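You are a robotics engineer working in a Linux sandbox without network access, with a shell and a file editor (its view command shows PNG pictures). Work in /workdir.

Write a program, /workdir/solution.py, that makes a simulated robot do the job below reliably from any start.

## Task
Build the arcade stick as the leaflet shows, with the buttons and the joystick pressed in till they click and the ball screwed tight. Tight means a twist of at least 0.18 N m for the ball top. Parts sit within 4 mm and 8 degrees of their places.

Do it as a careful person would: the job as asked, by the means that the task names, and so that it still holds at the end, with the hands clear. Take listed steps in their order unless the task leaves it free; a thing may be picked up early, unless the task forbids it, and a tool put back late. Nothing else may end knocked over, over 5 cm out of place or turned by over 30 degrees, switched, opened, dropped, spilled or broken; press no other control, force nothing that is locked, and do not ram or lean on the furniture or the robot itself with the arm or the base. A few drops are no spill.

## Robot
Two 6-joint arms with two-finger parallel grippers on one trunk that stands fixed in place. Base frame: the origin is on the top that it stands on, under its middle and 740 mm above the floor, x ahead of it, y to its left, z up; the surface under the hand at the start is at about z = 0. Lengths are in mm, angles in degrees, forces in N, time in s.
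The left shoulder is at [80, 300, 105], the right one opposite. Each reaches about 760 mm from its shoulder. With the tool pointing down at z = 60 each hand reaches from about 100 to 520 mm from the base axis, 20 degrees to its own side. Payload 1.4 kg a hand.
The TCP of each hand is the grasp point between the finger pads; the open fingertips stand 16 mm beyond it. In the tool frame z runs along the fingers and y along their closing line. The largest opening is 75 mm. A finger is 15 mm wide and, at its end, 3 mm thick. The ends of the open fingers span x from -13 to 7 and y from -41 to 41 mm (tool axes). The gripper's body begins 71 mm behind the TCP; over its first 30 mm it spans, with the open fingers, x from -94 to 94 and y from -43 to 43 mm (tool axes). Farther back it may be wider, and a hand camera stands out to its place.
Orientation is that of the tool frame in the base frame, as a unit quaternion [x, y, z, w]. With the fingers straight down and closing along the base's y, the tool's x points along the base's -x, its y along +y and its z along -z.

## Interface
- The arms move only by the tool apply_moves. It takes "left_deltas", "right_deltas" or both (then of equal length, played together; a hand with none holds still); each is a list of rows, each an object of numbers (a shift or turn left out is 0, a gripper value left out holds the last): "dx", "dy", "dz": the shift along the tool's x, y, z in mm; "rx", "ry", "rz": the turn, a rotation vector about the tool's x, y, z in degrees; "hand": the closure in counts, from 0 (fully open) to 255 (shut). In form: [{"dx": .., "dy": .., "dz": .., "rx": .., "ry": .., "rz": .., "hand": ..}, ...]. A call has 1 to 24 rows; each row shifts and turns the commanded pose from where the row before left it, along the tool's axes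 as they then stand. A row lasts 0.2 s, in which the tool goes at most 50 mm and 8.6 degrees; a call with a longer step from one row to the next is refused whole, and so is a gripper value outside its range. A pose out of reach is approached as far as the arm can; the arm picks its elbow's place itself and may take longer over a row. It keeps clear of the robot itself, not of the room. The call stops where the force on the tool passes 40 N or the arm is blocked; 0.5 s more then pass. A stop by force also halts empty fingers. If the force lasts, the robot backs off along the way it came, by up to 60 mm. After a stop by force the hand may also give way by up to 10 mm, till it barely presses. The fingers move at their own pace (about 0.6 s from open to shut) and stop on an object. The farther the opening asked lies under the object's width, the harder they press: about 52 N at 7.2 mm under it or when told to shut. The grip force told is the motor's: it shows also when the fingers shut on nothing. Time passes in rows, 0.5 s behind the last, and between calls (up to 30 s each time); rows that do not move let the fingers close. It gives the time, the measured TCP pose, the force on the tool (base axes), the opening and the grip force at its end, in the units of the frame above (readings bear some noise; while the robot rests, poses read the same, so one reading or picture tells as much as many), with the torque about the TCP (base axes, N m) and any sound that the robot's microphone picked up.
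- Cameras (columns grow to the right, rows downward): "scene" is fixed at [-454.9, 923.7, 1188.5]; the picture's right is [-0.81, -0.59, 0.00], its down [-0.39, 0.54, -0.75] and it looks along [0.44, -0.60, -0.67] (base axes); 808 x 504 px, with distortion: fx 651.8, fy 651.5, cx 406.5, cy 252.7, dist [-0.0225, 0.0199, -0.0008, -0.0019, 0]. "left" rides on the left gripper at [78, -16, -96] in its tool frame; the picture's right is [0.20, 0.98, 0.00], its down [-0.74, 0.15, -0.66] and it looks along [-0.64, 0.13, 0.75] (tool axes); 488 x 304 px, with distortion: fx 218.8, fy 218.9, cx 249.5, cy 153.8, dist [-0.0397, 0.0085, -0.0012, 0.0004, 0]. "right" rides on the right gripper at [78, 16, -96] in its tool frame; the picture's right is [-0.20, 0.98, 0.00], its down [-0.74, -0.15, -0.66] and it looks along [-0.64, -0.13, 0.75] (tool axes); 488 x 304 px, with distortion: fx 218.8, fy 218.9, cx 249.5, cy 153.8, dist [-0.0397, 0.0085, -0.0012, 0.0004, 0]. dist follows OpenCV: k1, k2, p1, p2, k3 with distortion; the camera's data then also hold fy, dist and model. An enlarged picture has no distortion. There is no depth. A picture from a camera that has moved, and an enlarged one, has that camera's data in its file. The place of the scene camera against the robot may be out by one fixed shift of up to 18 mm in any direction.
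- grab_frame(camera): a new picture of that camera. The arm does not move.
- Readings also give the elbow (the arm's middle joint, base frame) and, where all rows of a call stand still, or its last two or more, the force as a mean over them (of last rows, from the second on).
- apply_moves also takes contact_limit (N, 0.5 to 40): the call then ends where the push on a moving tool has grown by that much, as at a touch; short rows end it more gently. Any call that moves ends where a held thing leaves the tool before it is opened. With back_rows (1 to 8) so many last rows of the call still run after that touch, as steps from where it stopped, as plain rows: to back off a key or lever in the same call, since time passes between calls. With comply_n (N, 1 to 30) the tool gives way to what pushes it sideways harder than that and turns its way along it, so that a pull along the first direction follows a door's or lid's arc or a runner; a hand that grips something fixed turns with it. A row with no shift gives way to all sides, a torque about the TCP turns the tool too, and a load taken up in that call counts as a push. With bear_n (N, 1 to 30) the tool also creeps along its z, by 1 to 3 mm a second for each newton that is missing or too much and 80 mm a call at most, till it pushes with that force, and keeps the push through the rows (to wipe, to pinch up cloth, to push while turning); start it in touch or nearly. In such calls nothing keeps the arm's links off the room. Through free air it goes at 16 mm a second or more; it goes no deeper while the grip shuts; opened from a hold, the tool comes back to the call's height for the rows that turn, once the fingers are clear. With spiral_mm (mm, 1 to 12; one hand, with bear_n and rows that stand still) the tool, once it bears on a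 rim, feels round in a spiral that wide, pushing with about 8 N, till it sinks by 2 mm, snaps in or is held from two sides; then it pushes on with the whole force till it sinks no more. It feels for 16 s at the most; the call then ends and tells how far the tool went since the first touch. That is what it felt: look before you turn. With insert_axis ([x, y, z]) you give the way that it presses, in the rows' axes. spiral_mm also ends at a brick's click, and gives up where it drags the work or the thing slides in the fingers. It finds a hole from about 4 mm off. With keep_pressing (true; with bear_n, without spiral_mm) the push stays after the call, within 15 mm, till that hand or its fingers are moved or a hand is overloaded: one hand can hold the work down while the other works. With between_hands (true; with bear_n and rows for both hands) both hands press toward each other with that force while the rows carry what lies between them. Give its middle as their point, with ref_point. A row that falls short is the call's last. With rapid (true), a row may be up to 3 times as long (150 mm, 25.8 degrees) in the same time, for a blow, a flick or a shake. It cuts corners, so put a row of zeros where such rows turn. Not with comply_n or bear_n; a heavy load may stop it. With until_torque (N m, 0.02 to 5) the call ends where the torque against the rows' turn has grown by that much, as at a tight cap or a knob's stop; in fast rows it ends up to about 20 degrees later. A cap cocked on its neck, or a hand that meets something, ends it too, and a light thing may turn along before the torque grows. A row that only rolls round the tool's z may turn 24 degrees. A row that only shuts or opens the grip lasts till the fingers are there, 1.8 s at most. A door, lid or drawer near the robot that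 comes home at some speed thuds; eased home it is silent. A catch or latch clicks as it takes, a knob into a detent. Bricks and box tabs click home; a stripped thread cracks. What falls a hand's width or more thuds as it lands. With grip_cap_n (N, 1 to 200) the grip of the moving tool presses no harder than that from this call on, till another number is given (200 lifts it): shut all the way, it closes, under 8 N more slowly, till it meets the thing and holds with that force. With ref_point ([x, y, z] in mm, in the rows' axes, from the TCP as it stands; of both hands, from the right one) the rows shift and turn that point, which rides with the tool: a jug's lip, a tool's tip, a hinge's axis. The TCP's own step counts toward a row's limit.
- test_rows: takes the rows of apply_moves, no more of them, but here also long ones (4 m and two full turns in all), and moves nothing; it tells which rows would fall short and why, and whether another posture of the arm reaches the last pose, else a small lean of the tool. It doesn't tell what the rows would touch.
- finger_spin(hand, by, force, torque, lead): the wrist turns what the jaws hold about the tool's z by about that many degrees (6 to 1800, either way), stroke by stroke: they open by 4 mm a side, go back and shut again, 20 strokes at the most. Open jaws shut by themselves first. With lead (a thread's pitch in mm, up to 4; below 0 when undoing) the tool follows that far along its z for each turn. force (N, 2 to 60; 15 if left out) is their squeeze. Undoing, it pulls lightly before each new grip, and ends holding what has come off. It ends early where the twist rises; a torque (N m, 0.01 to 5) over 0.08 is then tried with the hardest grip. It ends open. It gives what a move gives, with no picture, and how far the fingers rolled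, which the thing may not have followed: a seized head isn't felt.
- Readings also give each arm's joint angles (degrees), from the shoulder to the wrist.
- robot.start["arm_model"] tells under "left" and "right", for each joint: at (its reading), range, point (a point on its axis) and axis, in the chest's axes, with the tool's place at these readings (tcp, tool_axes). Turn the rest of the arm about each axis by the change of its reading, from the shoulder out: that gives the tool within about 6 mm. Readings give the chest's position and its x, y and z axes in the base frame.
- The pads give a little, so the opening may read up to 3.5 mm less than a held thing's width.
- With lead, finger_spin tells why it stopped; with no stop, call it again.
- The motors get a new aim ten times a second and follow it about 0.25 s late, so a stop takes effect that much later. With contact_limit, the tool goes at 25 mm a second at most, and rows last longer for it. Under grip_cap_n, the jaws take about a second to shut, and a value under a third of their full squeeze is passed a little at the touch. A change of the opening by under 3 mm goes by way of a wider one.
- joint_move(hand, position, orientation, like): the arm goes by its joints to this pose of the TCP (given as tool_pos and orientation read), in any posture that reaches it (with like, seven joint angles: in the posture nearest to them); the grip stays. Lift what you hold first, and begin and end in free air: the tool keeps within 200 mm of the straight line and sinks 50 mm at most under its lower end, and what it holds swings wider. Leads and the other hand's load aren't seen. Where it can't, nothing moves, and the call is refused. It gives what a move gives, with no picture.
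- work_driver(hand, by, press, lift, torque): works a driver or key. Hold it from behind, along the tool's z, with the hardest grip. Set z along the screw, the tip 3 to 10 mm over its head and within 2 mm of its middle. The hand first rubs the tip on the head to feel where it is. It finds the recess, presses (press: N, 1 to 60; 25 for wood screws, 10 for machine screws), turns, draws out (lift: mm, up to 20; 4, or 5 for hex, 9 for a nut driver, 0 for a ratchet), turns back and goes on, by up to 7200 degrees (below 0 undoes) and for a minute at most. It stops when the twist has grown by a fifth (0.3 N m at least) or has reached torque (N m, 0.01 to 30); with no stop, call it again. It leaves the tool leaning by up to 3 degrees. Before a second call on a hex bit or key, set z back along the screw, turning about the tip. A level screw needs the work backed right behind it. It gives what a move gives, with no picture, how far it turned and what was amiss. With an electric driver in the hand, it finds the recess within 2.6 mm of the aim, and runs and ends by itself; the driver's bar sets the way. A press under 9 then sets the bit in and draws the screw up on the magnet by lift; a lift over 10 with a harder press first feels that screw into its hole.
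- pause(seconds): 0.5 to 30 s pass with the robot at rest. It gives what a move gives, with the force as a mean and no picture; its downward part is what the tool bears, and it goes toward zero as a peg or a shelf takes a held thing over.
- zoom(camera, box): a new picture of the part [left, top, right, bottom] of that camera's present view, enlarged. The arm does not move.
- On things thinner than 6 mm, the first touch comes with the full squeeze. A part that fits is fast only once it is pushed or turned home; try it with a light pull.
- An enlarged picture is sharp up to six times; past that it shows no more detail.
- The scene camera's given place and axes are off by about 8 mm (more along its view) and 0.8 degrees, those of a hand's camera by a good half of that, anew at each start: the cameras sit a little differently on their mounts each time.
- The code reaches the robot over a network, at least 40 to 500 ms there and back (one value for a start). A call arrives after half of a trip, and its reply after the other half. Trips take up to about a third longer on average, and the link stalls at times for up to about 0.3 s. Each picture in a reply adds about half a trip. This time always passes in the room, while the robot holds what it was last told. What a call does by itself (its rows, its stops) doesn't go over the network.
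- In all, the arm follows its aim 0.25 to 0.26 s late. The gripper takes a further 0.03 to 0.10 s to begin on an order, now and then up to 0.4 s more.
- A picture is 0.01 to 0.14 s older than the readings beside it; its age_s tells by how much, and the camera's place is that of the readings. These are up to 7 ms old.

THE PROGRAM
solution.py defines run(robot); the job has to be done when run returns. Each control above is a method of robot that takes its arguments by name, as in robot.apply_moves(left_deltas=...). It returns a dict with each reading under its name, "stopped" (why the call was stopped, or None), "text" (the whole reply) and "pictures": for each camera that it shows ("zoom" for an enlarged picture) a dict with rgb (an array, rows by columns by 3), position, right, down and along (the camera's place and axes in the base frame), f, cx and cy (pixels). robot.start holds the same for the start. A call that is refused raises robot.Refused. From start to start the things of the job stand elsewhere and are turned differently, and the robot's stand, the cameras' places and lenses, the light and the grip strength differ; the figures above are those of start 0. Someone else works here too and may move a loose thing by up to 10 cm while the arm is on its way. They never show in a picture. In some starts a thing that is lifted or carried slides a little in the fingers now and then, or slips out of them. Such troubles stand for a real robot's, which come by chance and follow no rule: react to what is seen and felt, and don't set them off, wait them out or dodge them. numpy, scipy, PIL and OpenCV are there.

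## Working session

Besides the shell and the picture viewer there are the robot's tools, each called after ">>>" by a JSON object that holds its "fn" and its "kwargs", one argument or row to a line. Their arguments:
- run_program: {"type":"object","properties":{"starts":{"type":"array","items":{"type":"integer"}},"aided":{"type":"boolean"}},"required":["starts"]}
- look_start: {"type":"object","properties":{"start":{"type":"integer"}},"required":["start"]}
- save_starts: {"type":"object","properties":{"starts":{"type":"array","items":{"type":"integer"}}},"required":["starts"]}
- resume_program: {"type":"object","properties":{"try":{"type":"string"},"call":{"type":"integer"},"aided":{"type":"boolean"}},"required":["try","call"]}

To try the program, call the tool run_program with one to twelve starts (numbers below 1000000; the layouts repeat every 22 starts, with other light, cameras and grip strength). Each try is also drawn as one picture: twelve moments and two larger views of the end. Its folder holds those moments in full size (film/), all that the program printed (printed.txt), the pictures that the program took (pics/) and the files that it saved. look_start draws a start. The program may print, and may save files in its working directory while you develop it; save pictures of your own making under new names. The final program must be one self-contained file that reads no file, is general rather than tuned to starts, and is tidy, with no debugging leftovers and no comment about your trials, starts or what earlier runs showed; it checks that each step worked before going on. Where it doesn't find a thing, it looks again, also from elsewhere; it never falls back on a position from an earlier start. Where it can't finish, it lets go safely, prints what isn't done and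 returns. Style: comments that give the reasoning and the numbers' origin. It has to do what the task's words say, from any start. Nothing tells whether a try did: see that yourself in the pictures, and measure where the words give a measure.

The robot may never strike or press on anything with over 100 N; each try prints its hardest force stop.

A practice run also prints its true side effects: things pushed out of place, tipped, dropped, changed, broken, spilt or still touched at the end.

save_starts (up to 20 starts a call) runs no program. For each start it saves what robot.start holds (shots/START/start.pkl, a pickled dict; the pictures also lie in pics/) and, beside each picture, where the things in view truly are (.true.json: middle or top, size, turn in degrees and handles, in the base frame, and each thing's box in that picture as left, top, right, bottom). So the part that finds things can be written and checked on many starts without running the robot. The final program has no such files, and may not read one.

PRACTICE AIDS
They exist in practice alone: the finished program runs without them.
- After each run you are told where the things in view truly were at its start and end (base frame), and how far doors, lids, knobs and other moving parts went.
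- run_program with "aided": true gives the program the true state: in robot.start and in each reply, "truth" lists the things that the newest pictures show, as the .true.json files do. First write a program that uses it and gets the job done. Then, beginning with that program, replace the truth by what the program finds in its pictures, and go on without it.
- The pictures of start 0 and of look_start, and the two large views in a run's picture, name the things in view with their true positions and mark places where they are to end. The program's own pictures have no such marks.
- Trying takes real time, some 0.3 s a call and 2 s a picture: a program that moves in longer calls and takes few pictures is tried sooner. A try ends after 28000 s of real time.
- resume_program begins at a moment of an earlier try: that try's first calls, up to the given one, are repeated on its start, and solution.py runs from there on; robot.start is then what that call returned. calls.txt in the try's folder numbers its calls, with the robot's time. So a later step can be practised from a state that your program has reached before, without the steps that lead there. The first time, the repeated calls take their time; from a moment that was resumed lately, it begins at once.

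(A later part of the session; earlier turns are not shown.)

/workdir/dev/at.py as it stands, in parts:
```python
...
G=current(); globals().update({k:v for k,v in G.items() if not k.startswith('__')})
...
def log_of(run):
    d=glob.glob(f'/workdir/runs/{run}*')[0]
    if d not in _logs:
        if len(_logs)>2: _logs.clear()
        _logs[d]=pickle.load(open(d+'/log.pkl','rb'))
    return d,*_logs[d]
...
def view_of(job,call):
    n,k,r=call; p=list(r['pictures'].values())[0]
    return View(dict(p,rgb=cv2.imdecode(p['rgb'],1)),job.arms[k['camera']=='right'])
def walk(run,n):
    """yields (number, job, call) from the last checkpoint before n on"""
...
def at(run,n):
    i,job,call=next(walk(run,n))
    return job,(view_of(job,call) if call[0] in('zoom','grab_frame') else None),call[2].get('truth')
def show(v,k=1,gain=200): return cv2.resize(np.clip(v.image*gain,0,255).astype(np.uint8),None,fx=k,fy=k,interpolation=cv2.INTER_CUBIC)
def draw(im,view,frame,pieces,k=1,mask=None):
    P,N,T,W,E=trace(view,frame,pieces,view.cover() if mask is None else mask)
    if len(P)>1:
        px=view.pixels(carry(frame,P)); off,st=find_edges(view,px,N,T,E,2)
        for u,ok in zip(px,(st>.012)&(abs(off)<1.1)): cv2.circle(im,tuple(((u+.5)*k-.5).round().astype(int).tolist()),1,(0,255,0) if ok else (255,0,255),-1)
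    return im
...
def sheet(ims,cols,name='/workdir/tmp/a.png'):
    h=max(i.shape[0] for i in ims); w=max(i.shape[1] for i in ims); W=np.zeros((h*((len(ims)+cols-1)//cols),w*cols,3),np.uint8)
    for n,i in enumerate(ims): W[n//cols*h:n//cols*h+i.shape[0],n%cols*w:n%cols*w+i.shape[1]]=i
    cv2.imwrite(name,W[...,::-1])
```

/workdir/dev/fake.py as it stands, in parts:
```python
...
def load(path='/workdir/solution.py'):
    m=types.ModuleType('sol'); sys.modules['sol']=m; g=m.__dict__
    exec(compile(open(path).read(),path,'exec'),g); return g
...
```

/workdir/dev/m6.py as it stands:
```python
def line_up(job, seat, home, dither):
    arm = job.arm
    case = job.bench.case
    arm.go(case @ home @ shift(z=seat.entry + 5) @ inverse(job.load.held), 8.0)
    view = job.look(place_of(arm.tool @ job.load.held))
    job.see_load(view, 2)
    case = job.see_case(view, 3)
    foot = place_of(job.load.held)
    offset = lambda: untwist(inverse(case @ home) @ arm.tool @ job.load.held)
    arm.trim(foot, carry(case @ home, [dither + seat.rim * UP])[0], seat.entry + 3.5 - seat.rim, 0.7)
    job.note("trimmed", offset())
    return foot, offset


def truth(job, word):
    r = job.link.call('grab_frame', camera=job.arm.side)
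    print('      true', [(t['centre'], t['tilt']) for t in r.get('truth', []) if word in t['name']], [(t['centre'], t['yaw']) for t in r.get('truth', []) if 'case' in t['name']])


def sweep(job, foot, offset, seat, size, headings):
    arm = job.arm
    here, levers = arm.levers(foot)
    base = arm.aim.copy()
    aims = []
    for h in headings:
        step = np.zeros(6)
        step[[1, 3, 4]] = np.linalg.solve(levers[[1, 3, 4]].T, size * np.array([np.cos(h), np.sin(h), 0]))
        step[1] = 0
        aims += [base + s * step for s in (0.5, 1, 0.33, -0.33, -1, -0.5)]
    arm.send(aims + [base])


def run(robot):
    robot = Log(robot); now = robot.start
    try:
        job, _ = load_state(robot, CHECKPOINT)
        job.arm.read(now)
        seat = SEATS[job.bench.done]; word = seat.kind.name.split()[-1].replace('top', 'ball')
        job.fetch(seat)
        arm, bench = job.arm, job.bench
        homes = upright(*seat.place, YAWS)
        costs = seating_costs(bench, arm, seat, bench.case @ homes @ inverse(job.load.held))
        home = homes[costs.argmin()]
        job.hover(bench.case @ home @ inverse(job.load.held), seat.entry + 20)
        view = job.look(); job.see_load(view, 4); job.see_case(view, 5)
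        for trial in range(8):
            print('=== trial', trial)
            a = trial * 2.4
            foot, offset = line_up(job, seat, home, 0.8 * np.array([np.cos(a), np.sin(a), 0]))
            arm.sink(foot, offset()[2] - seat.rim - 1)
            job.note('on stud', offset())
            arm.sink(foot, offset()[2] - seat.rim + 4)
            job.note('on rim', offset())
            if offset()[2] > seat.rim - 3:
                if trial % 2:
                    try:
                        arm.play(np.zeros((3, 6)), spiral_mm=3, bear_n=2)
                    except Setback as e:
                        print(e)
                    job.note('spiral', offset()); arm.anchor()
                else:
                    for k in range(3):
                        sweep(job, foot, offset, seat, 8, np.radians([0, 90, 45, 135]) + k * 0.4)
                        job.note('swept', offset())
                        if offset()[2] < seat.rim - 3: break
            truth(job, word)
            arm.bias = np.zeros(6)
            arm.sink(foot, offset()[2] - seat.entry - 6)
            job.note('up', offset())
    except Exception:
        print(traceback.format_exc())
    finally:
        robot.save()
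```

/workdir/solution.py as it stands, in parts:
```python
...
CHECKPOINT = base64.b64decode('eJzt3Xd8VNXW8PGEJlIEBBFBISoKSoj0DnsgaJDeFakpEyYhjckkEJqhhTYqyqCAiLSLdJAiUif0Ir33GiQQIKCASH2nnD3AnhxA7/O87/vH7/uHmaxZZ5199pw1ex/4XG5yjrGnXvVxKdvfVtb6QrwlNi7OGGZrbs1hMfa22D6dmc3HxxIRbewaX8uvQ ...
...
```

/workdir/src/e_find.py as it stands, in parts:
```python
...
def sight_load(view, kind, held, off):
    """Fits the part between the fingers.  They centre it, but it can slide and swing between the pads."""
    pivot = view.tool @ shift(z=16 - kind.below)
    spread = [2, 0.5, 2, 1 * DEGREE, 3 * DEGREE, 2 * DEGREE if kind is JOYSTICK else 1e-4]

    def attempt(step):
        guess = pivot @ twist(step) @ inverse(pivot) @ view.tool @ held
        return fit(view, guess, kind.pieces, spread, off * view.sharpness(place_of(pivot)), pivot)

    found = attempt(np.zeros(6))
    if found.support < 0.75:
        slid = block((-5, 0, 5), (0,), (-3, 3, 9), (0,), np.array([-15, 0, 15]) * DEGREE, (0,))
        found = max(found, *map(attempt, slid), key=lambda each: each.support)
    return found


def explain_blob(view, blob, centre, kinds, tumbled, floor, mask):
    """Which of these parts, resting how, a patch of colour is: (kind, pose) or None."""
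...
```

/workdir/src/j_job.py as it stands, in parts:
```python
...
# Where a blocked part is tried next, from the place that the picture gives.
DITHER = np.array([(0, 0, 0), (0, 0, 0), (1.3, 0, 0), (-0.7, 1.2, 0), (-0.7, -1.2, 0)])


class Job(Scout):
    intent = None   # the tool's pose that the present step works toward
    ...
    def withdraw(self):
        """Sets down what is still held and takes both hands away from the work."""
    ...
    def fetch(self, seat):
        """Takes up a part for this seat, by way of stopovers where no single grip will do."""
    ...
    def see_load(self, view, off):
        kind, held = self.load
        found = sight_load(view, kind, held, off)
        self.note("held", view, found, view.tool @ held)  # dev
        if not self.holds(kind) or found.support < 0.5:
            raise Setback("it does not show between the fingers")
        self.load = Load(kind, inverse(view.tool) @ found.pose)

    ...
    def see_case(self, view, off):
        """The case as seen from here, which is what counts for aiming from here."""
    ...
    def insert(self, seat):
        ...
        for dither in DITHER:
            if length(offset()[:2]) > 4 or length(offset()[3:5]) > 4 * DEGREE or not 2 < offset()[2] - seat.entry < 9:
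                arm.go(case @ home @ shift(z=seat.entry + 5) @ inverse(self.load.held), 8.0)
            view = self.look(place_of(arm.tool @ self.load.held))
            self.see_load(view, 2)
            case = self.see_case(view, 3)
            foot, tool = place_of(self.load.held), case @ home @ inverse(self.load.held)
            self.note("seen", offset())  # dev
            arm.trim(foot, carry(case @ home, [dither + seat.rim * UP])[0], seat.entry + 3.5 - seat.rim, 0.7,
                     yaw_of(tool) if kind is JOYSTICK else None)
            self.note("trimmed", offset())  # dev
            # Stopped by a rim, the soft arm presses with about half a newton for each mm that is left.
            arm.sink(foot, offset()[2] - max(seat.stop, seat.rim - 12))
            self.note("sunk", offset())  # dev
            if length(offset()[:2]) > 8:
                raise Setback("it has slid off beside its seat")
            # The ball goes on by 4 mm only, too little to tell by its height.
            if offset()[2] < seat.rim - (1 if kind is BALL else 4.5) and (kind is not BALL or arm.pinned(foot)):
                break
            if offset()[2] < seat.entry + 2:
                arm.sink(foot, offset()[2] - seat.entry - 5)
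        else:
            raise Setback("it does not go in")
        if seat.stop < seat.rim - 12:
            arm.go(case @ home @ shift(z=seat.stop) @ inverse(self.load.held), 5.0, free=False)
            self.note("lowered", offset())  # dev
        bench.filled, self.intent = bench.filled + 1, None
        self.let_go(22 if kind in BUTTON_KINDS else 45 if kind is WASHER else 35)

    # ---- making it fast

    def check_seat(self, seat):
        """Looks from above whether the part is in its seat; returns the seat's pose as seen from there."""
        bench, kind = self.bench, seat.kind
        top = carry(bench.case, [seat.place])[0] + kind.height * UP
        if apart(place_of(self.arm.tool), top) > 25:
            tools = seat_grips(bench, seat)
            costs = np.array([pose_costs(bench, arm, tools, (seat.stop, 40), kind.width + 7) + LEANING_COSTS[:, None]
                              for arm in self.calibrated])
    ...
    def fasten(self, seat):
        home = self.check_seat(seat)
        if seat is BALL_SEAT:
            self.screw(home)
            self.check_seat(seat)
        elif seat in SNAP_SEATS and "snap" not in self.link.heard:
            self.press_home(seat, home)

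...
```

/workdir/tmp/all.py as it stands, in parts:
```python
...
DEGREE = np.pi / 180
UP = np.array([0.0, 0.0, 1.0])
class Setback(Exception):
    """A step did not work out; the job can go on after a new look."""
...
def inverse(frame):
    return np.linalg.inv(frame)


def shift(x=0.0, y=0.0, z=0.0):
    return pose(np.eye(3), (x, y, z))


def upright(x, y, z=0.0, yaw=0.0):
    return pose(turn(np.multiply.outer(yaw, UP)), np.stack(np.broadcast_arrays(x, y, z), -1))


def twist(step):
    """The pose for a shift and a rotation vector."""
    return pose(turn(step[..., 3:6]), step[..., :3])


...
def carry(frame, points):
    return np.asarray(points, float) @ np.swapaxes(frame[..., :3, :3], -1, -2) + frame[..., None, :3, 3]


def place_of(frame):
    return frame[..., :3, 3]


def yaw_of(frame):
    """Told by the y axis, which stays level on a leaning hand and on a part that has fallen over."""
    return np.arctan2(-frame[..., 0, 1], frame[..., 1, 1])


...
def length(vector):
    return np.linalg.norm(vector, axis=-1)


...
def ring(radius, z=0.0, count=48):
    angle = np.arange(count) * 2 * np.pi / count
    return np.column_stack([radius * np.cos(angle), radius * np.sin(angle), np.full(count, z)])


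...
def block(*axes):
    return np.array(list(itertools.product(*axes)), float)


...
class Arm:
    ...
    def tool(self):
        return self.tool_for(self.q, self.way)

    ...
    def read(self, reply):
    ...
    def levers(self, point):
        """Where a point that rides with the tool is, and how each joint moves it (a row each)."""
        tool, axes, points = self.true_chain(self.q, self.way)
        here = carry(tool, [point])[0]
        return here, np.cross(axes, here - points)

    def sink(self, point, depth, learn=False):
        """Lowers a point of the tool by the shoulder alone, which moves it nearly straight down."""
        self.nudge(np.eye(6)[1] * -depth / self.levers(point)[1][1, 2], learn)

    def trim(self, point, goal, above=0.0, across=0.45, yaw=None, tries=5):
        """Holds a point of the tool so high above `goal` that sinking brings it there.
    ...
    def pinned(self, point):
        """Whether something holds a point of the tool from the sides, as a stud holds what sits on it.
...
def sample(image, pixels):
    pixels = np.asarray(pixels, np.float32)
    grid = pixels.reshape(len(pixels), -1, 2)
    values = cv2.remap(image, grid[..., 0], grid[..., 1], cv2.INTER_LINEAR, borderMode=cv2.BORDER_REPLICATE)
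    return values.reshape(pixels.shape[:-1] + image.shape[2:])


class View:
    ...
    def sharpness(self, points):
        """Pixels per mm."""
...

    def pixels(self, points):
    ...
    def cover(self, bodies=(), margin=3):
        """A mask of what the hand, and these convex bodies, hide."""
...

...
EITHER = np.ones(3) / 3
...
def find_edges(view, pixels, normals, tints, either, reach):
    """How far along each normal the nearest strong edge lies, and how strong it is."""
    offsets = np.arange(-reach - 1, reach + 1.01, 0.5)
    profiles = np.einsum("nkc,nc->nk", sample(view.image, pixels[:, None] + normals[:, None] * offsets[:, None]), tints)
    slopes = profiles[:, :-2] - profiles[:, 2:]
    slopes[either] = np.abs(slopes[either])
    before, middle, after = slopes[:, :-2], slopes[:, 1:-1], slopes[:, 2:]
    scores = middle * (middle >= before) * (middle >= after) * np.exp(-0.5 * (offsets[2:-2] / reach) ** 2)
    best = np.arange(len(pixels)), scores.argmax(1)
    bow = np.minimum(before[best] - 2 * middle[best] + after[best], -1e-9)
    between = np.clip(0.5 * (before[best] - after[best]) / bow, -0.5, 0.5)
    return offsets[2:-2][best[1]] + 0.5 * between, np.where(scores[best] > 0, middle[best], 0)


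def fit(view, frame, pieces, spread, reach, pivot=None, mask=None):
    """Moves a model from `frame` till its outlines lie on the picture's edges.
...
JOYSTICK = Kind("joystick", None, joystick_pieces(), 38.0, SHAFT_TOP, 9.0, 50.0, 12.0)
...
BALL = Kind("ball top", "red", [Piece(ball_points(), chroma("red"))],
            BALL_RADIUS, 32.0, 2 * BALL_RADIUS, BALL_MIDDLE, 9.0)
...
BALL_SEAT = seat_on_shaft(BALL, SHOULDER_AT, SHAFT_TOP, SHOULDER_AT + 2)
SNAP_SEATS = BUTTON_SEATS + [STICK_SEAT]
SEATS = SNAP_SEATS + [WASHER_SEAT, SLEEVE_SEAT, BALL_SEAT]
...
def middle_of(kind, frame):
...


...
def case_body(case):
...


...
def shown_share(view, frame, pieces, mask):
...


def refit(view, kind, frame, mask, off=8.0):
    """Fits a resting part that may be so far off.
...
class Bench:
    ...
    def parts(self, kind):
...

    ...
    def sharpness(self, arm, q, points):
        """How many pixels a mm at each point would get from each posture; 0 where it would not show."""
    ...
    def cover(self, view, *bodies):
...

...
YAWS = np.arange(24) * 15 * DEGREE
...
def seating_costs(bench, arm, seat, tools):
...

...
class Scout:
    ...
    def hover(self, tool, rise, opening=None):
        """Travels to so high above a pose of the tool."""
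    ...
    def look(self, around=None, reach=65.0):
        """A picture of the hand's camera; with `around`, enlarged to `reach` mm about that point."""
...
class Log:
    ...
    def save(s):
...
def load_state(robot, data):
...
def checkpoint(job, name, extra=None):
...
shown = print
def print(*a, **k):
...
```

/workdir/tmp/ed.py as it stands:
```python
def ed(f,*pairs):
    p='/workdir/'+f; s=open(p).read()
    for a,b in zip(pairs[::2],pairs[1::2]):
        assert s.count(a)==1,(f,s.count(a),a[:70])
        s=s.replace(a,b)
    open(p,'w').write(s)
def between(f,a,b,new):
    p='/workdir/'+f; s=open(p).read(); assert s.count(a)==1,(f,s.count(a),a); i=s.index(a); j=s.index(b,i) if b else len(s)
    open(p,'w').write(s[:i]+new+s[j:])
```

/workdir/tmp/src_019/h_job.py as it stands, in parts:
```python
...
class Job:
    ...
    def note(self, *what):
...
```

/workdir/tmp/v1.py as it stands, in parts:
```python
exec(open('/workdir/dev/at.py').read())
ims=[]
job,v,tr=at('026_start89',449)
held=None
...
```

```bash
cd /workdir; cat > tmp/v2.py <<'E'
exec(open('/workdir/dev/at.py').read())
import sys
orig=G['find_edges']
def mag_edges(view,pixels,normals,tints,either,reach):
    offsets = np.arange(-reach - 1, reach + 1.01, 0.5)
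    pr = sample(view.image, pixels[:, None] + normals[:, None] * offsets[:, None])
    d = pr[:, :-2] - pr[:, 2:]
    slopes=np.einsum('nkc,nc->nk',d,tints)
    slopes[either]=length(d[either])/np.sqrt(3)
    before, middle, after = slopes[:, :-2], slopes[:, 1:-1], slopes[:, 2:]
    scores = middle * (middle >= before) * (middle >= after) * np.exp(-0.5 * (offsets[2:-2] / reach) ** 2)
    best = np.arange(len(pixels)), scores.argmax(1)
    bow = np.minimum(before[best] - 2 * middle[best] + after[best], -1e-9)
    between = np.clip(0.5 * (before[best] - after[best]) / bow, -0.5, 0.5)
    return offsets[2:-2][best[1]] + 0.5 * between, np.where(scores[best] > 0, middle[best], 0)
P=[BALL.pieces[0]._replace(tint=G['EITHER'])]
ims=[]
for run in ['022_start%d'%i for i in range(44,56)]+['025_start67','025_start72','025_start75','026_start78','026_start89','026_start94']:
    try:
        d,start,calls=log_of(run)
        rows=[]
        for i,job,call in walk(run,1):
            if call[0] not in('zoom','grab_frame') or isinstance(call[2],str): continue
            balls=job.bench.parts(BALL)
            if not balls: break
            b=balls[0]
            if job.arms[call[1]['camera']=='right'] not in job.calibrated: continue
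            v=view_of(job,call)
            if v.sharpness(b.middle)<0.9 or i<25: continue
            m=v.cover([case_body(job.bench.case)])
            if shown_share(v,b.frame,BALL.pieces,m)<0.9: continue
            r=refit(v,BALL,b.frame,m,6)
            if r.support<0.4: continue
            row=[v.sharpness(b.middle)]
            for e,p in ((orig,BALL.pieces),(orig,P),(mag_edges,P)):
                G['find_edges']=e
                f=fit(v,r.pose,p,[8,8,8,1e-4,1e-4,1e-4],3,shift(*b.middle),m)
                dist=length(middle_of(BALL,f.pose)-v.eye)/length(middle_of(BALL,r.pose)-v.eye)
                row+=[100*(dist-1),f.support]
            G['find_edges']=orig
            rows.append(row)
            if len(rows)==1:
                k=4; im=draw(show(v,k),v,f.pose,P,k); p=((v.pixels(b.middle[None])[0]+.5)*k).astype(int)
                ims.append(np.pad(im,((150,150),(150,150),(0,0)))[p[1]:p[1]+300,p[0]:p[0]+300])
        if rows: shown(run,len(rows),np.mean(rows,0),np.std(rows,0)[1::2])
    except Exception as e: shown(run,repr(e)[:100])
sheet(ims,5)
E
python3 tmp/v2.py
```

```text
022_start44 IndexError('list index out of range')
022_start45 1 [2.33 1.56 1.   0.48 0.86 0.47 0.87] [0. 0. 0.]
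022_start47 3 [ 1.58 -3.15  0.73 -3.55  0.75 -3.5   0.75] [3.39 3.55 3.54]
022_start50 1 [ 2.3   0.18  1.   -0.86  0.92 -0.82  0.94] [0. 0. 0.]
022_start52 1 [ 2.19  0.41  0.96 -0.04  0.89 -0.04  0.89] [0. 0. 0.]
022_start55 1 [1.95 2.86 0.83 1.96 0.66 2.09 0.77] [0. 0. 0.]
025_start67 1 [2.23 1.14 0.97 0.44 0.82 0.4  0.81] [0. 0. 0.]
025_start72 1 [2.24 1.66 0.86 0.11 0.74 0.14 0.78] [0. 0. 0.]
025_start75 5 [1.22 4.45 0.93 3.19 0.89 3.19 0.9 ] [1.73 1.96 1.99]
026_start78 1 [2.19 1.62 0.95 0.66 0.83 0.69 0.86] [0. 0. 0.]
026_start89 5 [1.5  2.78 1.   2.44 0.86 2.55 0.87] [1.38 1.3  1.32]
026_start94 1 [ 2.33  0.77  0.98 -0.44  0.89 -0.42  0.91] [0. 0. 0.]
```

```bash
cd /workdir; cat > tmp/v3.py <<'E'
exec(open('/workdir/tmp/v2.py').read().split('ims=[]')[0])
held=None
for n in (451,453,457,459,469,480):
    job,v,tr=at('026_start89',n)
    if held is None:
        c=place_of(v.tool@shift(z=5)); held=inverse(v.tool)@upright(*(c-14.5*UP))
    fr=v.tool@held
    piv=v.tool@shift(z=7)
    out=[]
    for e,p in ((orig,BALL.pieces),(orig,P),(mag_edges,P),(orig,[P[0]._replace(solid=False),BALL.pieces[0]._replace(solid=False)])):
        G['find_edges']=e
        f=fit(v,fr,p,[2,.5,2,1e-4,1e-4,1e-4],3*v.sharpness(place_of(piv)),piv)
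        out+=[round(f.support,2),carry(inverse(v.tool)@f.pose,[[0,0,14.5]])[0].round(1)]
    shown(n,*out)
E
python3 tmp/v3.py
```

```text
451 0.69 [0.5 0.4 4.7] 0.97 [-0.3  0.5  4.8] 0.97 [0.1 0.5 4.4] 0.72 [0.6 0.3 4.1]
453 0.38 [-1.2  1.1  7.9] 0.9 [1.2 0.4 4.1] 0.9 [1.1 0.3 4.1] 0.63 [1.1 0.3 4.1]
457 0.63 [-0.9  0.6  6.1] 0.97 [ 1.9 -0.   3. ] 0.97 [ 1.8 -0.   3. ] 0.66 [ 1.2 -0.   3.9]
459 0.65 [0.3 0.4 4.5] 0.91 [1.9 0.1 2.6] 0.91 [1.9 0.1 2.6] 0.71 [1.4 0.2 3.4]
469 0.79 [0.3 0.6 4.4] 0.83 [1.3 0.  3.2] 0.85 [1.3 0.  3.2] 0.83 [0.5 0.7 4.4]
480 0.75 [0.3 0.6 4.5] 0.79 [ 1.3 -0.   3.3] 0.81 [ 1.3 -0.   3.3] 0.71 [0.7 0.5 4.1]
```

```bash
cd /workdir; cat > tmp/e.py <<'E'
exec(open('/workdir/tmp/ed.py').read())
ed('src/j_job.py', '''DITHER = np.array([(0, 0, 0), (0, 0, 0), (1.3, 0, 0), (-0.7, 1.2, 0), (-0.7, -1.2, 0)])
''', '''DITHER = np.array([(0, 0, 0), (0, 0, 0), (1.3, 0, 0), (-0.7, 1.2, 0), (-0.7, -1.2, 0)])
# Likewise for the parts on the shaft.  They pass within 0.7 mm of the right spot, and a picture errs by up to 2.5.
TAPS = np.vstack([np.zeros(3), ring(1.2, 0, 6), np.zeros(3), ring(2.2, 0, 12)])
''', '''            arm.trim(foot, carry(case @ home, [dither + seat.rim * UP])[0], seat.entry + 3.5 - seat.rim, 0.7,
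                     yaw_of(tool) if kind is JOYSTICK else None)
            self.note("trimmed", offset())  # dev
            # Stopped by a rim, the soft arm presses with about half a newton for each mm that is left.
            arm.sink(foot, offset()[2] - max(seat.stop, seat.rim - 12))
            self.note("sunk", offset())  # dev
            if length(offset()[:2]) > 8:
                raise Setback("it has slid off beside its seat")
            # The ball goes on by 4 mm only, too little to tell by its height.
            if offset()[2] < seat.rim - (1 if kind is BALL else 4.5) and (kind is not BALL or arm.pinned(foot)):
                break
''', '''            rim = carry(case @ home, [dither + seat.rim * UP])[0]
            arm.trim(foot, rim, seat.entry + 3.5 - seat.rim, 0.7, yaw_of(tool) if kind is JOYSTICK else None)
            self.note("trimmed", offset())  # dev
            if seat in SNAP_SEATS:
                # Stopped by a rim, the soft arm presses with about half a newton for each mm that is left.
                arm.sink(foot, offset()[2] - max(seat.stop, seat.rim - 12))
                entered = offset()[2] < seat.rim - 4.5
            else:
                if seat.entry > seat.rim:
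                    arm.sink(foot, offset()[2] - seat.rim - 3)   # over the stud, which leaves 2 mm of play
                entered = offset()[2] < seat.rim + 7.5 and self.tap_in(foot, rim)
            self.note("sunk", offset())  # dev
            if length(offset()[:2]) > 8:
                raise Setback("it has slid off beside its seat")
            if entered:
                break
''', '''    # ---- making it fast
''', '''    def tap_in(self, foot, rim):
        """Taps the load down at one spot after another around `rim`, till it goes past; tells whether it has.

        Pressed on, it sticks too fast to be slid about.  The ball goes on by 4 mm only and
        heights are in doubt by up to 3, so it has to end lower than an earlier tap did.
        """
        arm, highest = self.arm, -3.0
        for spot in TAPS:
            arm.trim(foot, rim + spot, max(highest, 0) + 3, tries=3)
            arm.sink(foot, arm.levers(foot)[0][2] - rim[2] + 10)
            height = arm.levers(foot)[0][2] - rim[2]
            self.note("tap", np.r_[arm.levers(foot)[0] - rim, 0, 0, 0], spot[:2])  # dev
            if height < highest - 2.5:
                return True
            highest = max(highest, height)
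        return False

    # ---- making it fast
''')
ed('src/e_find.py', '''    pivot = view.tool @ shift(z=16 - kind.below)
    spread = [2, 0.5, 2, 1 * DEGREE, 3 * DEGREE, 2 * DEGREE if kind is JOYSTICK else 1e-4]

    def attempt(step):
        guess = pivot @ twist(step) @ inverse(pivot) @ view.tool @ held
        return fit(view, guess, kind.pieces, spread, off * view.sharpness(place_of(pivot)), pivot)

    found = attempt(np.zeros(6))
    if found.support < 0.75:
        slid = block((-5, 0, 5), (0,), (-3, 3, 9), (0,), np.array([-15, 0, 15]) * DEGREE, (0,))
''', '''    pivot = view.tool @ shift(z=16 - kind.below)
    pieces, swings = kind.pieces, np.array([-15, 0, 15]) * DEGREE
    spread = [2, 0.5, 2, 1 * DEGREE, 3 * DEGREE, 2 * DEGREE if kind is JOYSTICK else 1e-4]
    if kind is BALL:
        # Its glossy rim mirrors the room instead of showing red, and its outline tells nothing of its tilt.
        pieces, swings, spread[3:5] = [pieces[0]._replace(tint=EITHER)], (0,), (1e-4, 1e-4)

    def attempt(step):
        guess = pivot @ twist(step) @ inverse(pivot) @ view.tool @ held
        return fit(view, guess, pieces, spread, off * view.sharpness(place_of(pivot)), pivot)

    found = attempt(np.zeros(6))
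    if found.support < 0.75:
        slid = block((-5, 0, 5), (0,), (-3, 3, 9), (0,), swings, (0,))
''')
s=open('dev/m6.py').read()
a=s.index("def sweep"); 
s=s[:a]+'''def run(robot):
    robot = Log(robot); now = robot.start
    try:
        job, _ = load_state(robot, CHECKPOINT)
        job.arm.read(now)
        for seat in SEATS[job.bench.done:]:
            word = seat.kind.name.split()[-1].replace('top', 'ball')
            job.fetch(seat)
            arm, bench = job.arm, job.bench
            homes = upright(*seat.place, YAWS)
            costs = seating_costs(bench, arm, seat, bench.case @ homes @ inverse(job.load.held))
            home = homes[costs.argmin()]
            job.hover(bench.case @ home @ inverse(job.load.held), seat.entry + 20)
            view = job.look(); job.see_load(view, 4); job.see_case(view, 5)
            for trial in range(4):
                print('=== trial', trial)
                a = trial * 2.4
                foot, offset, rim = line_up(job, seat, home, 0.0 * np.array([np.cos(a), np.sin(a), 0]))
                if seat.entry > seat.rim: arm.sink(foot, offset()[2] - seat.rim - 3)
                job.note('on stud', offset())
                ok = job.tap_in(foot, rim + (trial > 0) * np.array([np.cos(a), np.sin(a), 0]))
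                job.note('tapped', offset(), ok)
                truth(job, word)
                if seat is BALL_SEAT: arm.pinned(foot)
                arm.sink(foot, offset()[2] - seat.entry - 6)
                job.note('up', offset())
            job.insert(seat)
            checkpoint(job, 'in')
            job.fasten(seat)
            bench.done += 1
            checkpoint(job, 'seat')
        truth(job, 'ball')
        job.withdraw()
    except Exception:
        print(traceback.format_exc())
    finally:
        robot.save()
'''
s=s.replace("    return foot, offset\n","    return foot, offset, carry(case @ home, [seat.rim * UP])[0]\n")
open('dev/m6.py','w').write(s)
E
python3 tmp/e.py; python3 dev/build.py dev/m6.py runs/026_start89/ck_0322_seat.bin
```

```text
(no output)
```

>>> {"fn": "resume_program", "kwargs": {
  "try": "026_start89",
  "call": 322,
  "aided": true
}}

```text
start 89: the program ran to its end; ended at 1178 s after 500 calls; force stops 0; side effects: none; picture: runs/028_start89/film.png
truly, at the start (base frame, mm): arcade stick case middle [325.0, -27.0, 26.0], turned -89.0 degrees; dust washer middle [271.0, 185.0, 15.0], turned -100.0 degrees; shaft sleeve middle [202.0, -115.0, 16.0], turned -12.0 degrees; joystick unit middle [464.0, 199.0, 37.0], turned -131.0 degrees; ball top middle [113.0, 170.0, 16.0], turned 3.0 degrees; red arcade button middle [477.0, -5.0, 15.0], turned -49.0 degrees; yellow arcade button middle [264.0, -240.0, 15.0], turned 35.0 degrees; green arcade button middle [323.0, -270.0, 15.0], turned 97.0 degrees; blue arcade button middle [471.0, -268.0, 15.0], turned 3.0 degrees; green arcade button middle [206.0, -342.0, 15.0], turned -6.0 degrees; blue arcade button middle [413.0, -243.0, 15.0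], turned 156.0 degrees; red arcade button middle [479.0, -126.0, 15.0], turned 96.0 degrees; yellow arcade button middle [426.0, -356.0, 15.0], turned -169.0 degrees; small orange button middle [145.0, -28.0, 15.0], turned 26.0 degrees; small purple button middle [488.0, 67.0, 15.0], turned -170.0 degrees; boot stick middle [367.0, 319.0, 29.0], turned -90.0 degrees
truly, at the end (base frame, mm): arcade stick case middle [325.0, -27.0, 26.0], turned -89.0 degrees; dust washer middle [314.0, 61.0, 55.0], turned 25.0 degrees; shaft sleeve middle [314.0, 61.0, 72.0], turned 113.0 degrees; joystick unit middle [314.0, 61.0, 61.0], turned -179.0 degrees; ball top middle [314.0, 61.0, 103.0], turned 46.0 degrees; red arcade button middle [291.0, -96.0, 45.0], turned 132.0 degrees; yellow arcade button middle [334.0, -54.0, 45.0], turned 139.0 degrees; green arcade button middle [335.0, -96.0, 45.0], turned 112.0 degrees; blue arcade button middle [290.0, -54.0, 45.0], turned -27.0 degrees; green arcade button middle [277.0, -12.0, 45.0], turned 34.0 degrees; blue arcade button middle [323.0, -138.0, 45.0], turned -160.0 degrees; red arcade button middle [321.0, -12.0, 45.0], turned -72.0 degrees; yellow arcade button middle [279.0, -138.0, 45.0], turned -139.0 degrees; small orange button middle [386.0, -53.0, 45.0], turned -93.0 degrees; small purple button middle [387.0, -95.0, 45.0], turned 42.0 degrees; sound card middle [237.0, 366.0, 38.0], turned -90.0 degrees
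```

```bash
cd /workdir; cut -c1-150 runs/028_start89/notes.txt | grep -v " case \[" | sed 's/ 0\. *0\. *0\. *\]/]/'
```

```text
   0.0 [322] --- dust washer left 6.2 True [271.6 183.4  15. ] pitch 0 tilt 0
 521.2 [326] seen [-0.2  0.4 -1.4] [ 0.2 -0.5 -1.4] 2.3 0.94
 526.9 [328] gripped [-0.  -0.4 -0.2 ] 38.2 F [-0.2 -0.5  1.4]
 532.2 [330] held 0.97 n 38 [ 0.2  0.1  0.7  0.6 -0.3  0. ]
=== trial 0
 534.1 [332] held 0.97 n 57 [-0.3 -0.1  0.4  0.1  0.2 -0. ]
 538.2 [336] trimmed [-0.5  0.3 48.1 -0.4 -0.9 -0.1] F [-0.9  0.5 -0.2]
 540.2 [338] on stud [-0.3  0.5 34.7  0.6 -3.  -0.1] F [-1.   0.7  0.1]
 544.1 [342] tap [ -0.9   0.5 -12.1  ] [0. 0.] F [-1.3  0.8 -0.1]
 544.1 [342] tapped [ 0.9  0.5 20.9  1.4 -5.3 -0. ] True F [-1.3  0.8 -0.1]
      true [([313.0, 61.0, 77.0], 6), ([271.0, 185.0, 7.0], 0)] [([325.0, -27.0, 26.0], -89.0)]
 546.3 [345] up [-1.   0.1 49.1 -0.5 -0.7 -0.1] F [ 0.5 -0.4 -0.4]
=== trial 1
 547.3 [347] held 0.98 n 58 [ 0.1  0.1 -0.2  0.2 -0.  -0. ]
 547.3 [347] trimmed [-0.9  0.4 47.2 -0.4 -0.7 -0.1] F [ 1.8 -1.9  0.9]
 549.5 [349] on stud [-0.4  0.7 34.4  0.4 -2.8 -0.1] F [-1.6  1.  -0.3]
 553.5 [353] tap [ -0.5   0.3 -10.   ] [0. 0.] F [-1.1  0.8 -0.3]
 553.5 [353] tapped [ 1.5  0.6 23.   1.  -4.9 -0.2] True F [-1.1  0.8 -0.3]
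      true [([313.0, 61.0, 78.0], 5), ([271.0, 185.0, 7.0], 0)] [([325.0, -27.0, 26.0], -89.0)]
 555.6 [356] up [-0.3  0.3 51.4 -1.  -0.3 -0.2] F [ 0.8 -0.5 -0.1]
=== trial 2
 556.8 [358] held 0.93 n 55 [-0.2 -0.3  0.6 -0.7 -0.2  0. ]
 558.9 [360] trimmed [-0.7  0.  47.8 -0.   0.2 -0.2] F [-1.5  1.1 -0.1]
 560.9 [362] on stud [-0.5  0.2 35.9  0.9 -1.7 -0.1] F [-1.4  0.8  0.1]
 562.9 [364] tap [-0.7  1.  -9.8 ] [0. 0.] F [-1.   0.6  0.4]
 562.9 [364] tapped [ 0.3  0.5 23.2  1.8 -3.7 -0.1] True F [-1.   0.6  0.4]
      true [([313.0, 61.0, 78.0], 5), ([271.0, 185.0, 7.0], 0)] [([325.0, -27.0, 26.0], -89.0)]
 565.0 [367] up [-1.   0.4 50.5 -0.1  0.7 -0.2] F [ 0.6 -0.3 -0.2]
=== trial 3
 566.1 [369] held 0.98 n 58 [ 0.2  0.3 -0.6  0.5 -0.2  0. ]
 566.1 [369] trimmed [-0.5 -0.5 48.3 -0.4 -0.1  0.3] F [-2.1  2.5 -0.4]
 568.2 [371] on stud [-0.5 -0.4 35.8  0.5 -2.   0.3] F [-1.5  0.7 -0.2]
 574.1 [377] tap [-0.6 -0.2 -8.9 ] [0. 0.] F [-1.4  1.1  0.5]
 574.1 [377] tapped [ 0.5 -0.4 24.1  1.2 -3.9  0.3] True F [-1.4  1.1  0.5]
      true [([314.0, 61.0, 80.0], 5), ([271.0, 185.0, 7.0], 0)] [([325.0, -27.0, 26.0], -89.0)]
 576.3 [380] up [-0.8 -0.8 52.4 -0.8  0.6  0.3] F [ 1.  -0.6  0.3]
 578.0 [382] held 0.97 n 37 [ 0.3 -0.  -0.4 -0.1 -0.   0. ]
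 580.1 [384] held 0.98 n 58 [-0.3  0.   0.3  0.3  0.3 -0. ]
 580.1 [384] seen [-0.8  0.4 47.3  0.1 -0.2  0.3] F [0.4 0.4 0.6]
 580.1 [384] trimmed [-0.8  0.4 47.3  0.1 -0.2  0.3] F [0.4 0.4 0.6]
 586.1 [390] tap [-0.4 -0.5 -1.4 ] [0. 0.] F [-2.2  1.9  4.8]
 592.1 [396] tap [ 1.4 -0.1 -1.1 ] [1.2 0. ] F [-1.9  2.4  3.5]
 599.9 [404] tap [ -0.5   1.4 -10.5  ] [0.6 1. ] F [-1.4  1.2 -0.2]
 599.9 [404] sunk [ 1.4 -0.3 22.5  1.6 -4.9  0.3] F [-1.4  1.2 -0.2]
 602.5 [405] lowered [-0.3 -0.2  9.1  0.2 -0.4  0.3] F [ 1.7 -2.3 -0.1]
 605.3 [407] seated 0.92 n 87 [-0.3 -0.2  0.5 -0.  -0.2 -0.2]
 605.3 [407] --- shaft sleeve left 2.2 True [ 199.6 -115.5   15.5] pitch 6 tilt 0
 614.1 [411] seen [-2.1 -2.1 -1.7] [-0.8 -0.4 -1.7] 2.3 0.77
 622.9 [417] gripped [ 0.3 -0.2 -0.5 -0.2  0.7  0.4] 14.2 F [-0.7  2.6  0.8]
 628.4 [419] held 1.00 n 17 [-0.7  0.9 -0.2  1.1  0.9  0. ]
=== trial 0
 630.5 [421] held 1.00 n 28 [-0.2  0.4  0.4  0.8  0.8 -0. ]
 632.7 [423] trimmed [-0.1  0.4 45.2  0.2 -1.5 -0.1] F [ 0.2 -0.2  0.3]
 634.6 [425] on stud [ 0.1  0.6 32.6  0.8 -3.5 -0.1] F [-1.4  1.3 -0.3]
 638.5 [429] tap [-0.5  0.2 -2.4 ] [0. 0.] F [-2.6  2.   4.2]
 646.4 [437] tap [ 1.4 -0.2 -2.8 ] [1.2 0. ] F [-2.   1.7  3.7]
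 654.2 [445] tap [-0.2  1.  -2.7 ] [0.6 1. ] F [-1.7  1.6  3. ]
 662.1 [453] tap [-0.4  1.4 -2.7 ] [-0.6  1. ] F [-2.2  1.6  3.4]
 669.9 [461] tap [-1.1 -0.  -2.5 ] [-1.2  0. ] F [-1.5  1.4  3.5]
 675.8 [467] tap [-0.3 -0.9 -2.7 ] [-0.6 -1. ] F [-2.4  2.3  3. ]
 679.8 [471] tap [ 0.2 -0.3 -7.6 ] [ 0.6 -1. ] F [-1.3  1.3 -0.5]
 679.8 [471] tapped [-0.4  0.  23.4  1.2 -5.4 -0.2] True F [-1.3  1.3 -0.5]
      true [([314.0, 60.0, 97.0], 3)] [([325.0, -27.0, 26.0], -89.0)]
 682.0 [474] up [-1.3 -0.  50.7 -0.1 -0.9 -0.2] F [ 0.7 -0.7  0. ]
=== trial 1
 683.6 [476] held 1.00 n 29 [ 0.3 -0.2 -0.2 -0.2 -0.1 -0. ]
 685.8 [478] trimmed [-0.1  0.8 46.  -0.1 -0.   0.1] F [-0.6  0.3 -0.8]
 687.7 [480] on stud [ 0.   1.  36.   0.4 -1.7  0.1] F [-1.3  1.  -0.2]
 691.6 [484] tap [-0.3  0.1 -2.5 ] [0. 0.] F [-2.   1.7  3.6]
 697.5 [490] tap [ 1.1 -0.3 -8.4 ] [1.2 0. ] F [-0.7  0.7 -0.3]
 697.5 [490] tapped [ 0.2 -0.5 22.6  0.6 -3.9  0.1] True F [-0.7  0.7 -0.3]
      true [([314.0, 61.0, 96.0], 2)] [([325.0, -27.0, 26.0], -89.0)]
 699.7 [493] up [-0.9 -0.4 50.2 -0.7  0.7  0.1] F [ 0.9 -0.8 -0.4]
=== trial 2
 700.7 [495] held 1.00 n 28 [ 0.1 -0.1 -0.3 -0.3 -0.2 -0. ]
 704.9 [499] trimmed [-0.1  0.2 44.8 -0.2 -0.   0.1] F [-1.3  1.6 -0.6]
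 706.8 [501] on stud [ 0.1  0.5 34.1  0.4 -1.8  0.1] F [-1.3  0.9 -0.3]
 712.7 [507] tap [-0.3  0.6 -2.4 ] [0. 0.] F [-1.6  1.3  4.4]
 718.6 [513] tap [ 0.8  0.1 -7.5 ] [1.2 0. ] F [-1.1  0.9 -0.2]
 718.6 [513] tapped [-1.2 -0.4 23.5  0.7 -3.2  0.1] True F [-1.1  0.9 -0.2]
      true [([314.0, 61.0, 97.0], 1)] [([325.0, -27.0, 26.0], -89.0)]
 720.7 [516] up [-2.3 -0.4 50.1 -0.6  1.2  0.1] F [ 1.3 -0.6 -0.2]
=== trial 3
 721.8 [518] held 1.00 n 28 [ 0.1 -0.1  0.1 -0.2 -0.1 -0. ]
 729.8 [526] trimmed [ 0.2  0.3 46.8 -0.2  0.4  0.1] F [-0.4  0.2 -0.1]
 731.8 [528] on stud [ 0.7  0.4 32.2  0.5 -2.1  0.2] F [-1.   0.9  0.1]
 739.6 [536] tap [-0.1 -0.  -2.3 ] [0. 0.] F [-2.   1.8  3.6]
 745.5 [542] tap [ 1.2 -0.1 -2.3 ] [1.2 0. ] F [-2.1  1.8  2.6]
 751.4 [548] tap [ 0.   0.9 -2.4 ] [0.6 1. ] F [-1.9  2.2  2.8]
 759.2 [556] tap [-0.3  1.  -2.4 ] [-0.6  1. ] F [-1.9  1.9  3.6]
 765.1 [562] tap [-1.3  0.2 -2.2 ] [-1.2  0. ] F [-1.3  1.2  3.5]
 773.0 [570] tap [-0.9 -0.  -2.3 ] [-0.6 -1. ] F [-1.9  1.2  3.6]
 780.8 [578] tap [  0.3  -0.5 -12.   ] [ 0.6 -1. ] F [-1.5  1.2 -0.5]
 780.8 [578] tapped [-0.3 -0.9 19.   0.9 -4.4  0.2] True F [-1.5  1.2 -0.5]
      true [([314.0, 61.0, 93.0], 3)] [([325.0, -27.0, 26.0], -89.0)]
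 783.0 [581] up [-1.9 -1.  47.8 -0.5  0.5  0.1] F [ 0.5 -0.8 -0.3]
 784.7 [583] held 1.00 n 16 [ 0.2 -0.3 -0.4 -0.5 -0.3 -0. ]
 786.8 [585] held 1.00 n 28 [-0.2  0.3  0.5  0.8  0.7  0. ]
 786.8 [585] seen [ 1.1  0.4 47.4  0.3 -1.1 -0.1] F [-0.3 -0.2  0.6]
 789.0 [587] trimmed [-0.1 -0.1 44.2  0.3 -1.4 -0. ] F [-1.1  1.2 -0.1]
 792.9 [591] tap [-0.3  0.5 -2.7 ] [0. 0.] F [-2.2  2.1  3.3]
 796.8 [595] tap [ 1.   0.4 -7.7 ] [1.2 0. ] F [-1.   0.9 -0.1]
 796.8 [595] sunk [-0.2 -1.1 23.3  1.1 -4.6  0. ] F [-1.   0.9 -0.1]
 799.7 [596] lowered [-1.3 -0.9  6.4 -0.1  0.2  0.3] F [ 3.4 -1.7  1.5]
 802.1 [598] seated 0.93 n 57 [ 0.2 -0.  -0.   0.1  0.5 -0.1]
 802.1 [598] --- ball top left 1.2 True [113.7 171.2  16. ] pitch 0 tilt 0
 805.5 [601] seen [-0.1 -2.3 -4.1] [ 1.8 -0.5 -4.1] 2.3 1.0
 810.4 [603] gripped [ 0.  -0.3  0.2  0.1  0.1  0.1] 32.8 F [0.6 1.  5. ]
 814.9 [605] held 0.94 n 29 [-0.4  0.2  2.6  0.  -0.   0. ]
=== trial 0
 816.9 [607] held 0.75 n 39 [-0.3 -0.3  0.6  0.   0.  -0. ]
 821.0 [611] trimmed [-0.3  0.7 14.3  0.7 -1.2  0.1] F [-1.1  0.9 -0.2]
 821.0 [611] on stud [-0.3  0.7 14.3  0.7 -1.2  0.1] F [-1.1  0.9 -0.2]
 828.8 [619] tap [-0.1  1.1 -6.2 ] [0. 0.] F [-3.2  2.7  1.8]
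 828.8 [619] tapped [ 1.1  0.1  4.8  1.8 -2.5  0.1] True F [-3.2  2.7  1.8]
      true [([314.0, 61.0, 109.0], 0)] [([325.0, -27.0, 26.0], -89.0)]
dev: pinned 1.4697044208951122 [-0.4  1.8 -0.9]
 836.8 [628] up [ 1.3 -0.2 16.7  0.1 -1.3  0.1] F [ 1.1 -0.8 -0.4]
=== trial 1
 837.8 [630] held 0.85 n 44 [ 0.  -0.1  0.5  0.   0.  -0. ]
 837.8 [630] trimmed [-0.2  0.4 15.5  0.5 -0.5 -0. ] F [ 2.3 -1.5  0.5]
 837.8 [630] on stud [-0.2  0.4 15.5  0.5 -0.5 -0. ] F [ 2.3 -1.5  0.5]
 842.0 [634] tap [-0.   0.3 -5.5 ] [0. 0.] F [-2.3  2.1  2.1]
 842.0 [634] tapped [ 1.   0.8  5.5  1.9 -2.  -0. ] True F [-2.3  2.1  2.1]
      true [([314.0, 61.0, 109.0], 0)] [([325.0, -27.0, 26.0], -89.0)]
dev: pinned 1.4030274071384146 [ 0.1  2.  -0.6]
 850.0 [643] up [ 0.7  0.4 16.   0.3 -0.9 -0.1] F [ 1.  -0.5 -0.9]
=== trial 2
 851.0 [645] held 0.76 n 39 [-0.2 -1.2  1.2  0.  -0.  -0. ]
 855.1 [649] trimmed [ 0.4  0.4 13.6  0.8 -1.2 -0. ] F [-1.2  0.6 -0.5]
 855.1 [649] on stud [ 0.4  0.4 13.6  0.8 -1.2 -0. ] F [-1.2  0.6 -0.5]
 861.0 [655] tap [-0.4  0.8 -4.8 ] [0. 0.] F [-3.3  2.6  2.7]
 868.8 [663] tap [ 1.1 -0.4 -0.9 ] [1.2 0. ] F [-1.7  2.1  4.1]
 876.6 [671] tap [ 0.   0.6 -4.7 ] [0.6 1. ] F [-3.   2.1  2. ]
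 876.6 [671] tapped [-0.4 -0.1  6.3  1.8 -1.8 -0.2] True F [-3.   2.1  2. ]
      true [([314.0, 61.0, 109.0], 0)] [([325.0, -27.0, 26.0], -89.0)]
dev: pinned 1.4101520448846037 [ 0.9  1.3 -0.7]
 884.7 [680] up [-0.5  0.  18.   0.2 -0.5 -0.2] F [ 0.5 -0.5 -0.5]
=== trial 3
 885.7 [682] held 0.85 n 44 [ 0.2  0.5 -0.4  0.  -0.  -0. ]
 885.7 [682] trimmed [ 0.6  0.3 15.8  0.2 -0.4 -0.1] F [-0.5 -0.3  0.1]
 885.7 [682] on stud [ 0.6  0.3 15.8  0.2 -0.4 -0.1] F [-0.5 -0.3  0.1]
 891.8 [688] tap [-1.  -0.1 -4.9 ] [0. 0.] F [-1.4  1.5  3.3]
 899.6 [696] tap [ 2.9 -1.  -1.1 ] [1.2 0. ] F [-2.4  2.5  5.3]
 905.5 [702] tap [ 0.4  0.3 -0.9 ] [0.6 1. ] F [-2.   1.8  3.5]
 911.4 [708] tap [-1.3  0.2 -5.  ] [-0.6  1. ] F [-4.2  2.8  1.4]
 911.4 [708] tapped [ 1.   0.7  6.   2.  -1.8 -0.3] True F [-4.2  2.8  1.4]
      true [([314.0, 61.0, 109.0], 0)] [([325.0, -27.0, 26.0], -89.0)]
dev: pinned 1.5792900274868835 [ 0.3  1.8 -0.9]
 919.4 [717] up [ 0.3  0.8 17.2  0.4 -0.5 -0.5] F [ 1.4 -0.8  0.1]
 921.3 [719] held 0.84 n 26 [ 0.5  0.8 -0.8 -0.  -0.   0. ]
 923.4 [721] held 0.86 n 44 [-0.7 -0.9  1.1  0.  -0.   0. ]
 923.4 [721] seen [-0.4 -0.1 16.6 -0.  -0.   0.1] F [ 2.9 -1.6  0.2]
 925.6 [723] trimmed [-0.4 -0.4 15.9  0.  -0.1  0.1] F [-1.   0.7 -0.2]
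 929.5 [727] tap [ 0.   0.5 -5.7 ] [0. 0.] F [-1.5  1.8  3.3]
 929.5 [727] sunk [ 0.5  0.1  5.3  1.9 -0.9  0.1] F [-1.5  1.8  3.3]
 932.1 [729] seated 0.87 n 69 [ 0.4  1.3  4.2 -0.3  0.1 -0.1]
 949.7 [735] stroke [ 1.1  1.  -2.2 ] 235 235 [-0.1  0.   0.1] 33.2 F [ 1.8 -2.   0.9]
 974.3 [745] stroke [-0.2  0.3 -0.4 ] 235 470 [-0.1 -0.   0. ] 33.2 F [ 1.2 -1.   1.2]
 994.7 [751] stroke [ 0.6  0.7 -0.7 ] 235 705 [-0.2 -0.1  0. ] 32.8 F [ 1.5 -2.2  1. ]
1015.1 [757] stroke [ 0.8  0.8 -0.2 ] 235 940 [-0.1 -0.   0. ] 33.0 F [ 1.9 -1.9 -0.2]
1036.1 [763] stroke [ 0.7  0.7 -0.2 ] 235 1175 [-0.2 -0.1  0.1] 33.2 F [ 0.6 -1.6 -0.5]
1056.5 [769] stroke [ 0.7  0.8 -0.9 ] 235 1410 [-0.1 -0.1  0. ] 33.6 F [ 1.5 -0.9  0.8]
1076.9 [775] stroke [ 0.3  0.6 -0.6 ] 235 1645 [-0.2 -0.1  0.1] 33.2 F [ 1.2 -1.4  1. ]
1099.2 [783] stroke [-0.6  0.  -0.6 ] 235 1880 [-0.1 -0.1  0.1] 32.4 F [-0.2 -1.7  0.8]
1119.5 [789] stroke [ 0.4  0.6 -1.3 ] 235 2115 [-0.2 -0.1  0. ] 32.8 F [ 0.2 -1.3  0.7]
1135.2 [796] wrung [0.25, 0.63, 0.06] 32.8 107.9
   [799] apply_moves: stopped in row 6 (left hand): the held thing left the tool; the commanded pose is now the measured one
1143.7 [799] stroke the left arm was stopped: stopped in row 6 (left hand): the held thing left the tool; the commanded pose is now the measured one
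1144.5 [800] stroke [-12.4 -18.4   1.1  ] 195 2310 [-0. -0.  0.] 0.0 F [ 0.6 -0.3  0.7]
1163.1 [811] wrung [0.09, 0.49, 0.38] 32.8 109.8
1165.0 [813] wrung [0.18, 0.53, 0.42] 32.8 108.7
1167.0 [815] wrung [0.16, 0.59, 0.4] 32.8 107.8
1170.7 [818] seated 0.88 n 69 [ 0.3  0.7 -0.8 -0.4  0.  -0. ]
      true [([314.0, 61.0, 103.0], 0)] [([325.0, -27.0, 26.0], -89.0)]
```

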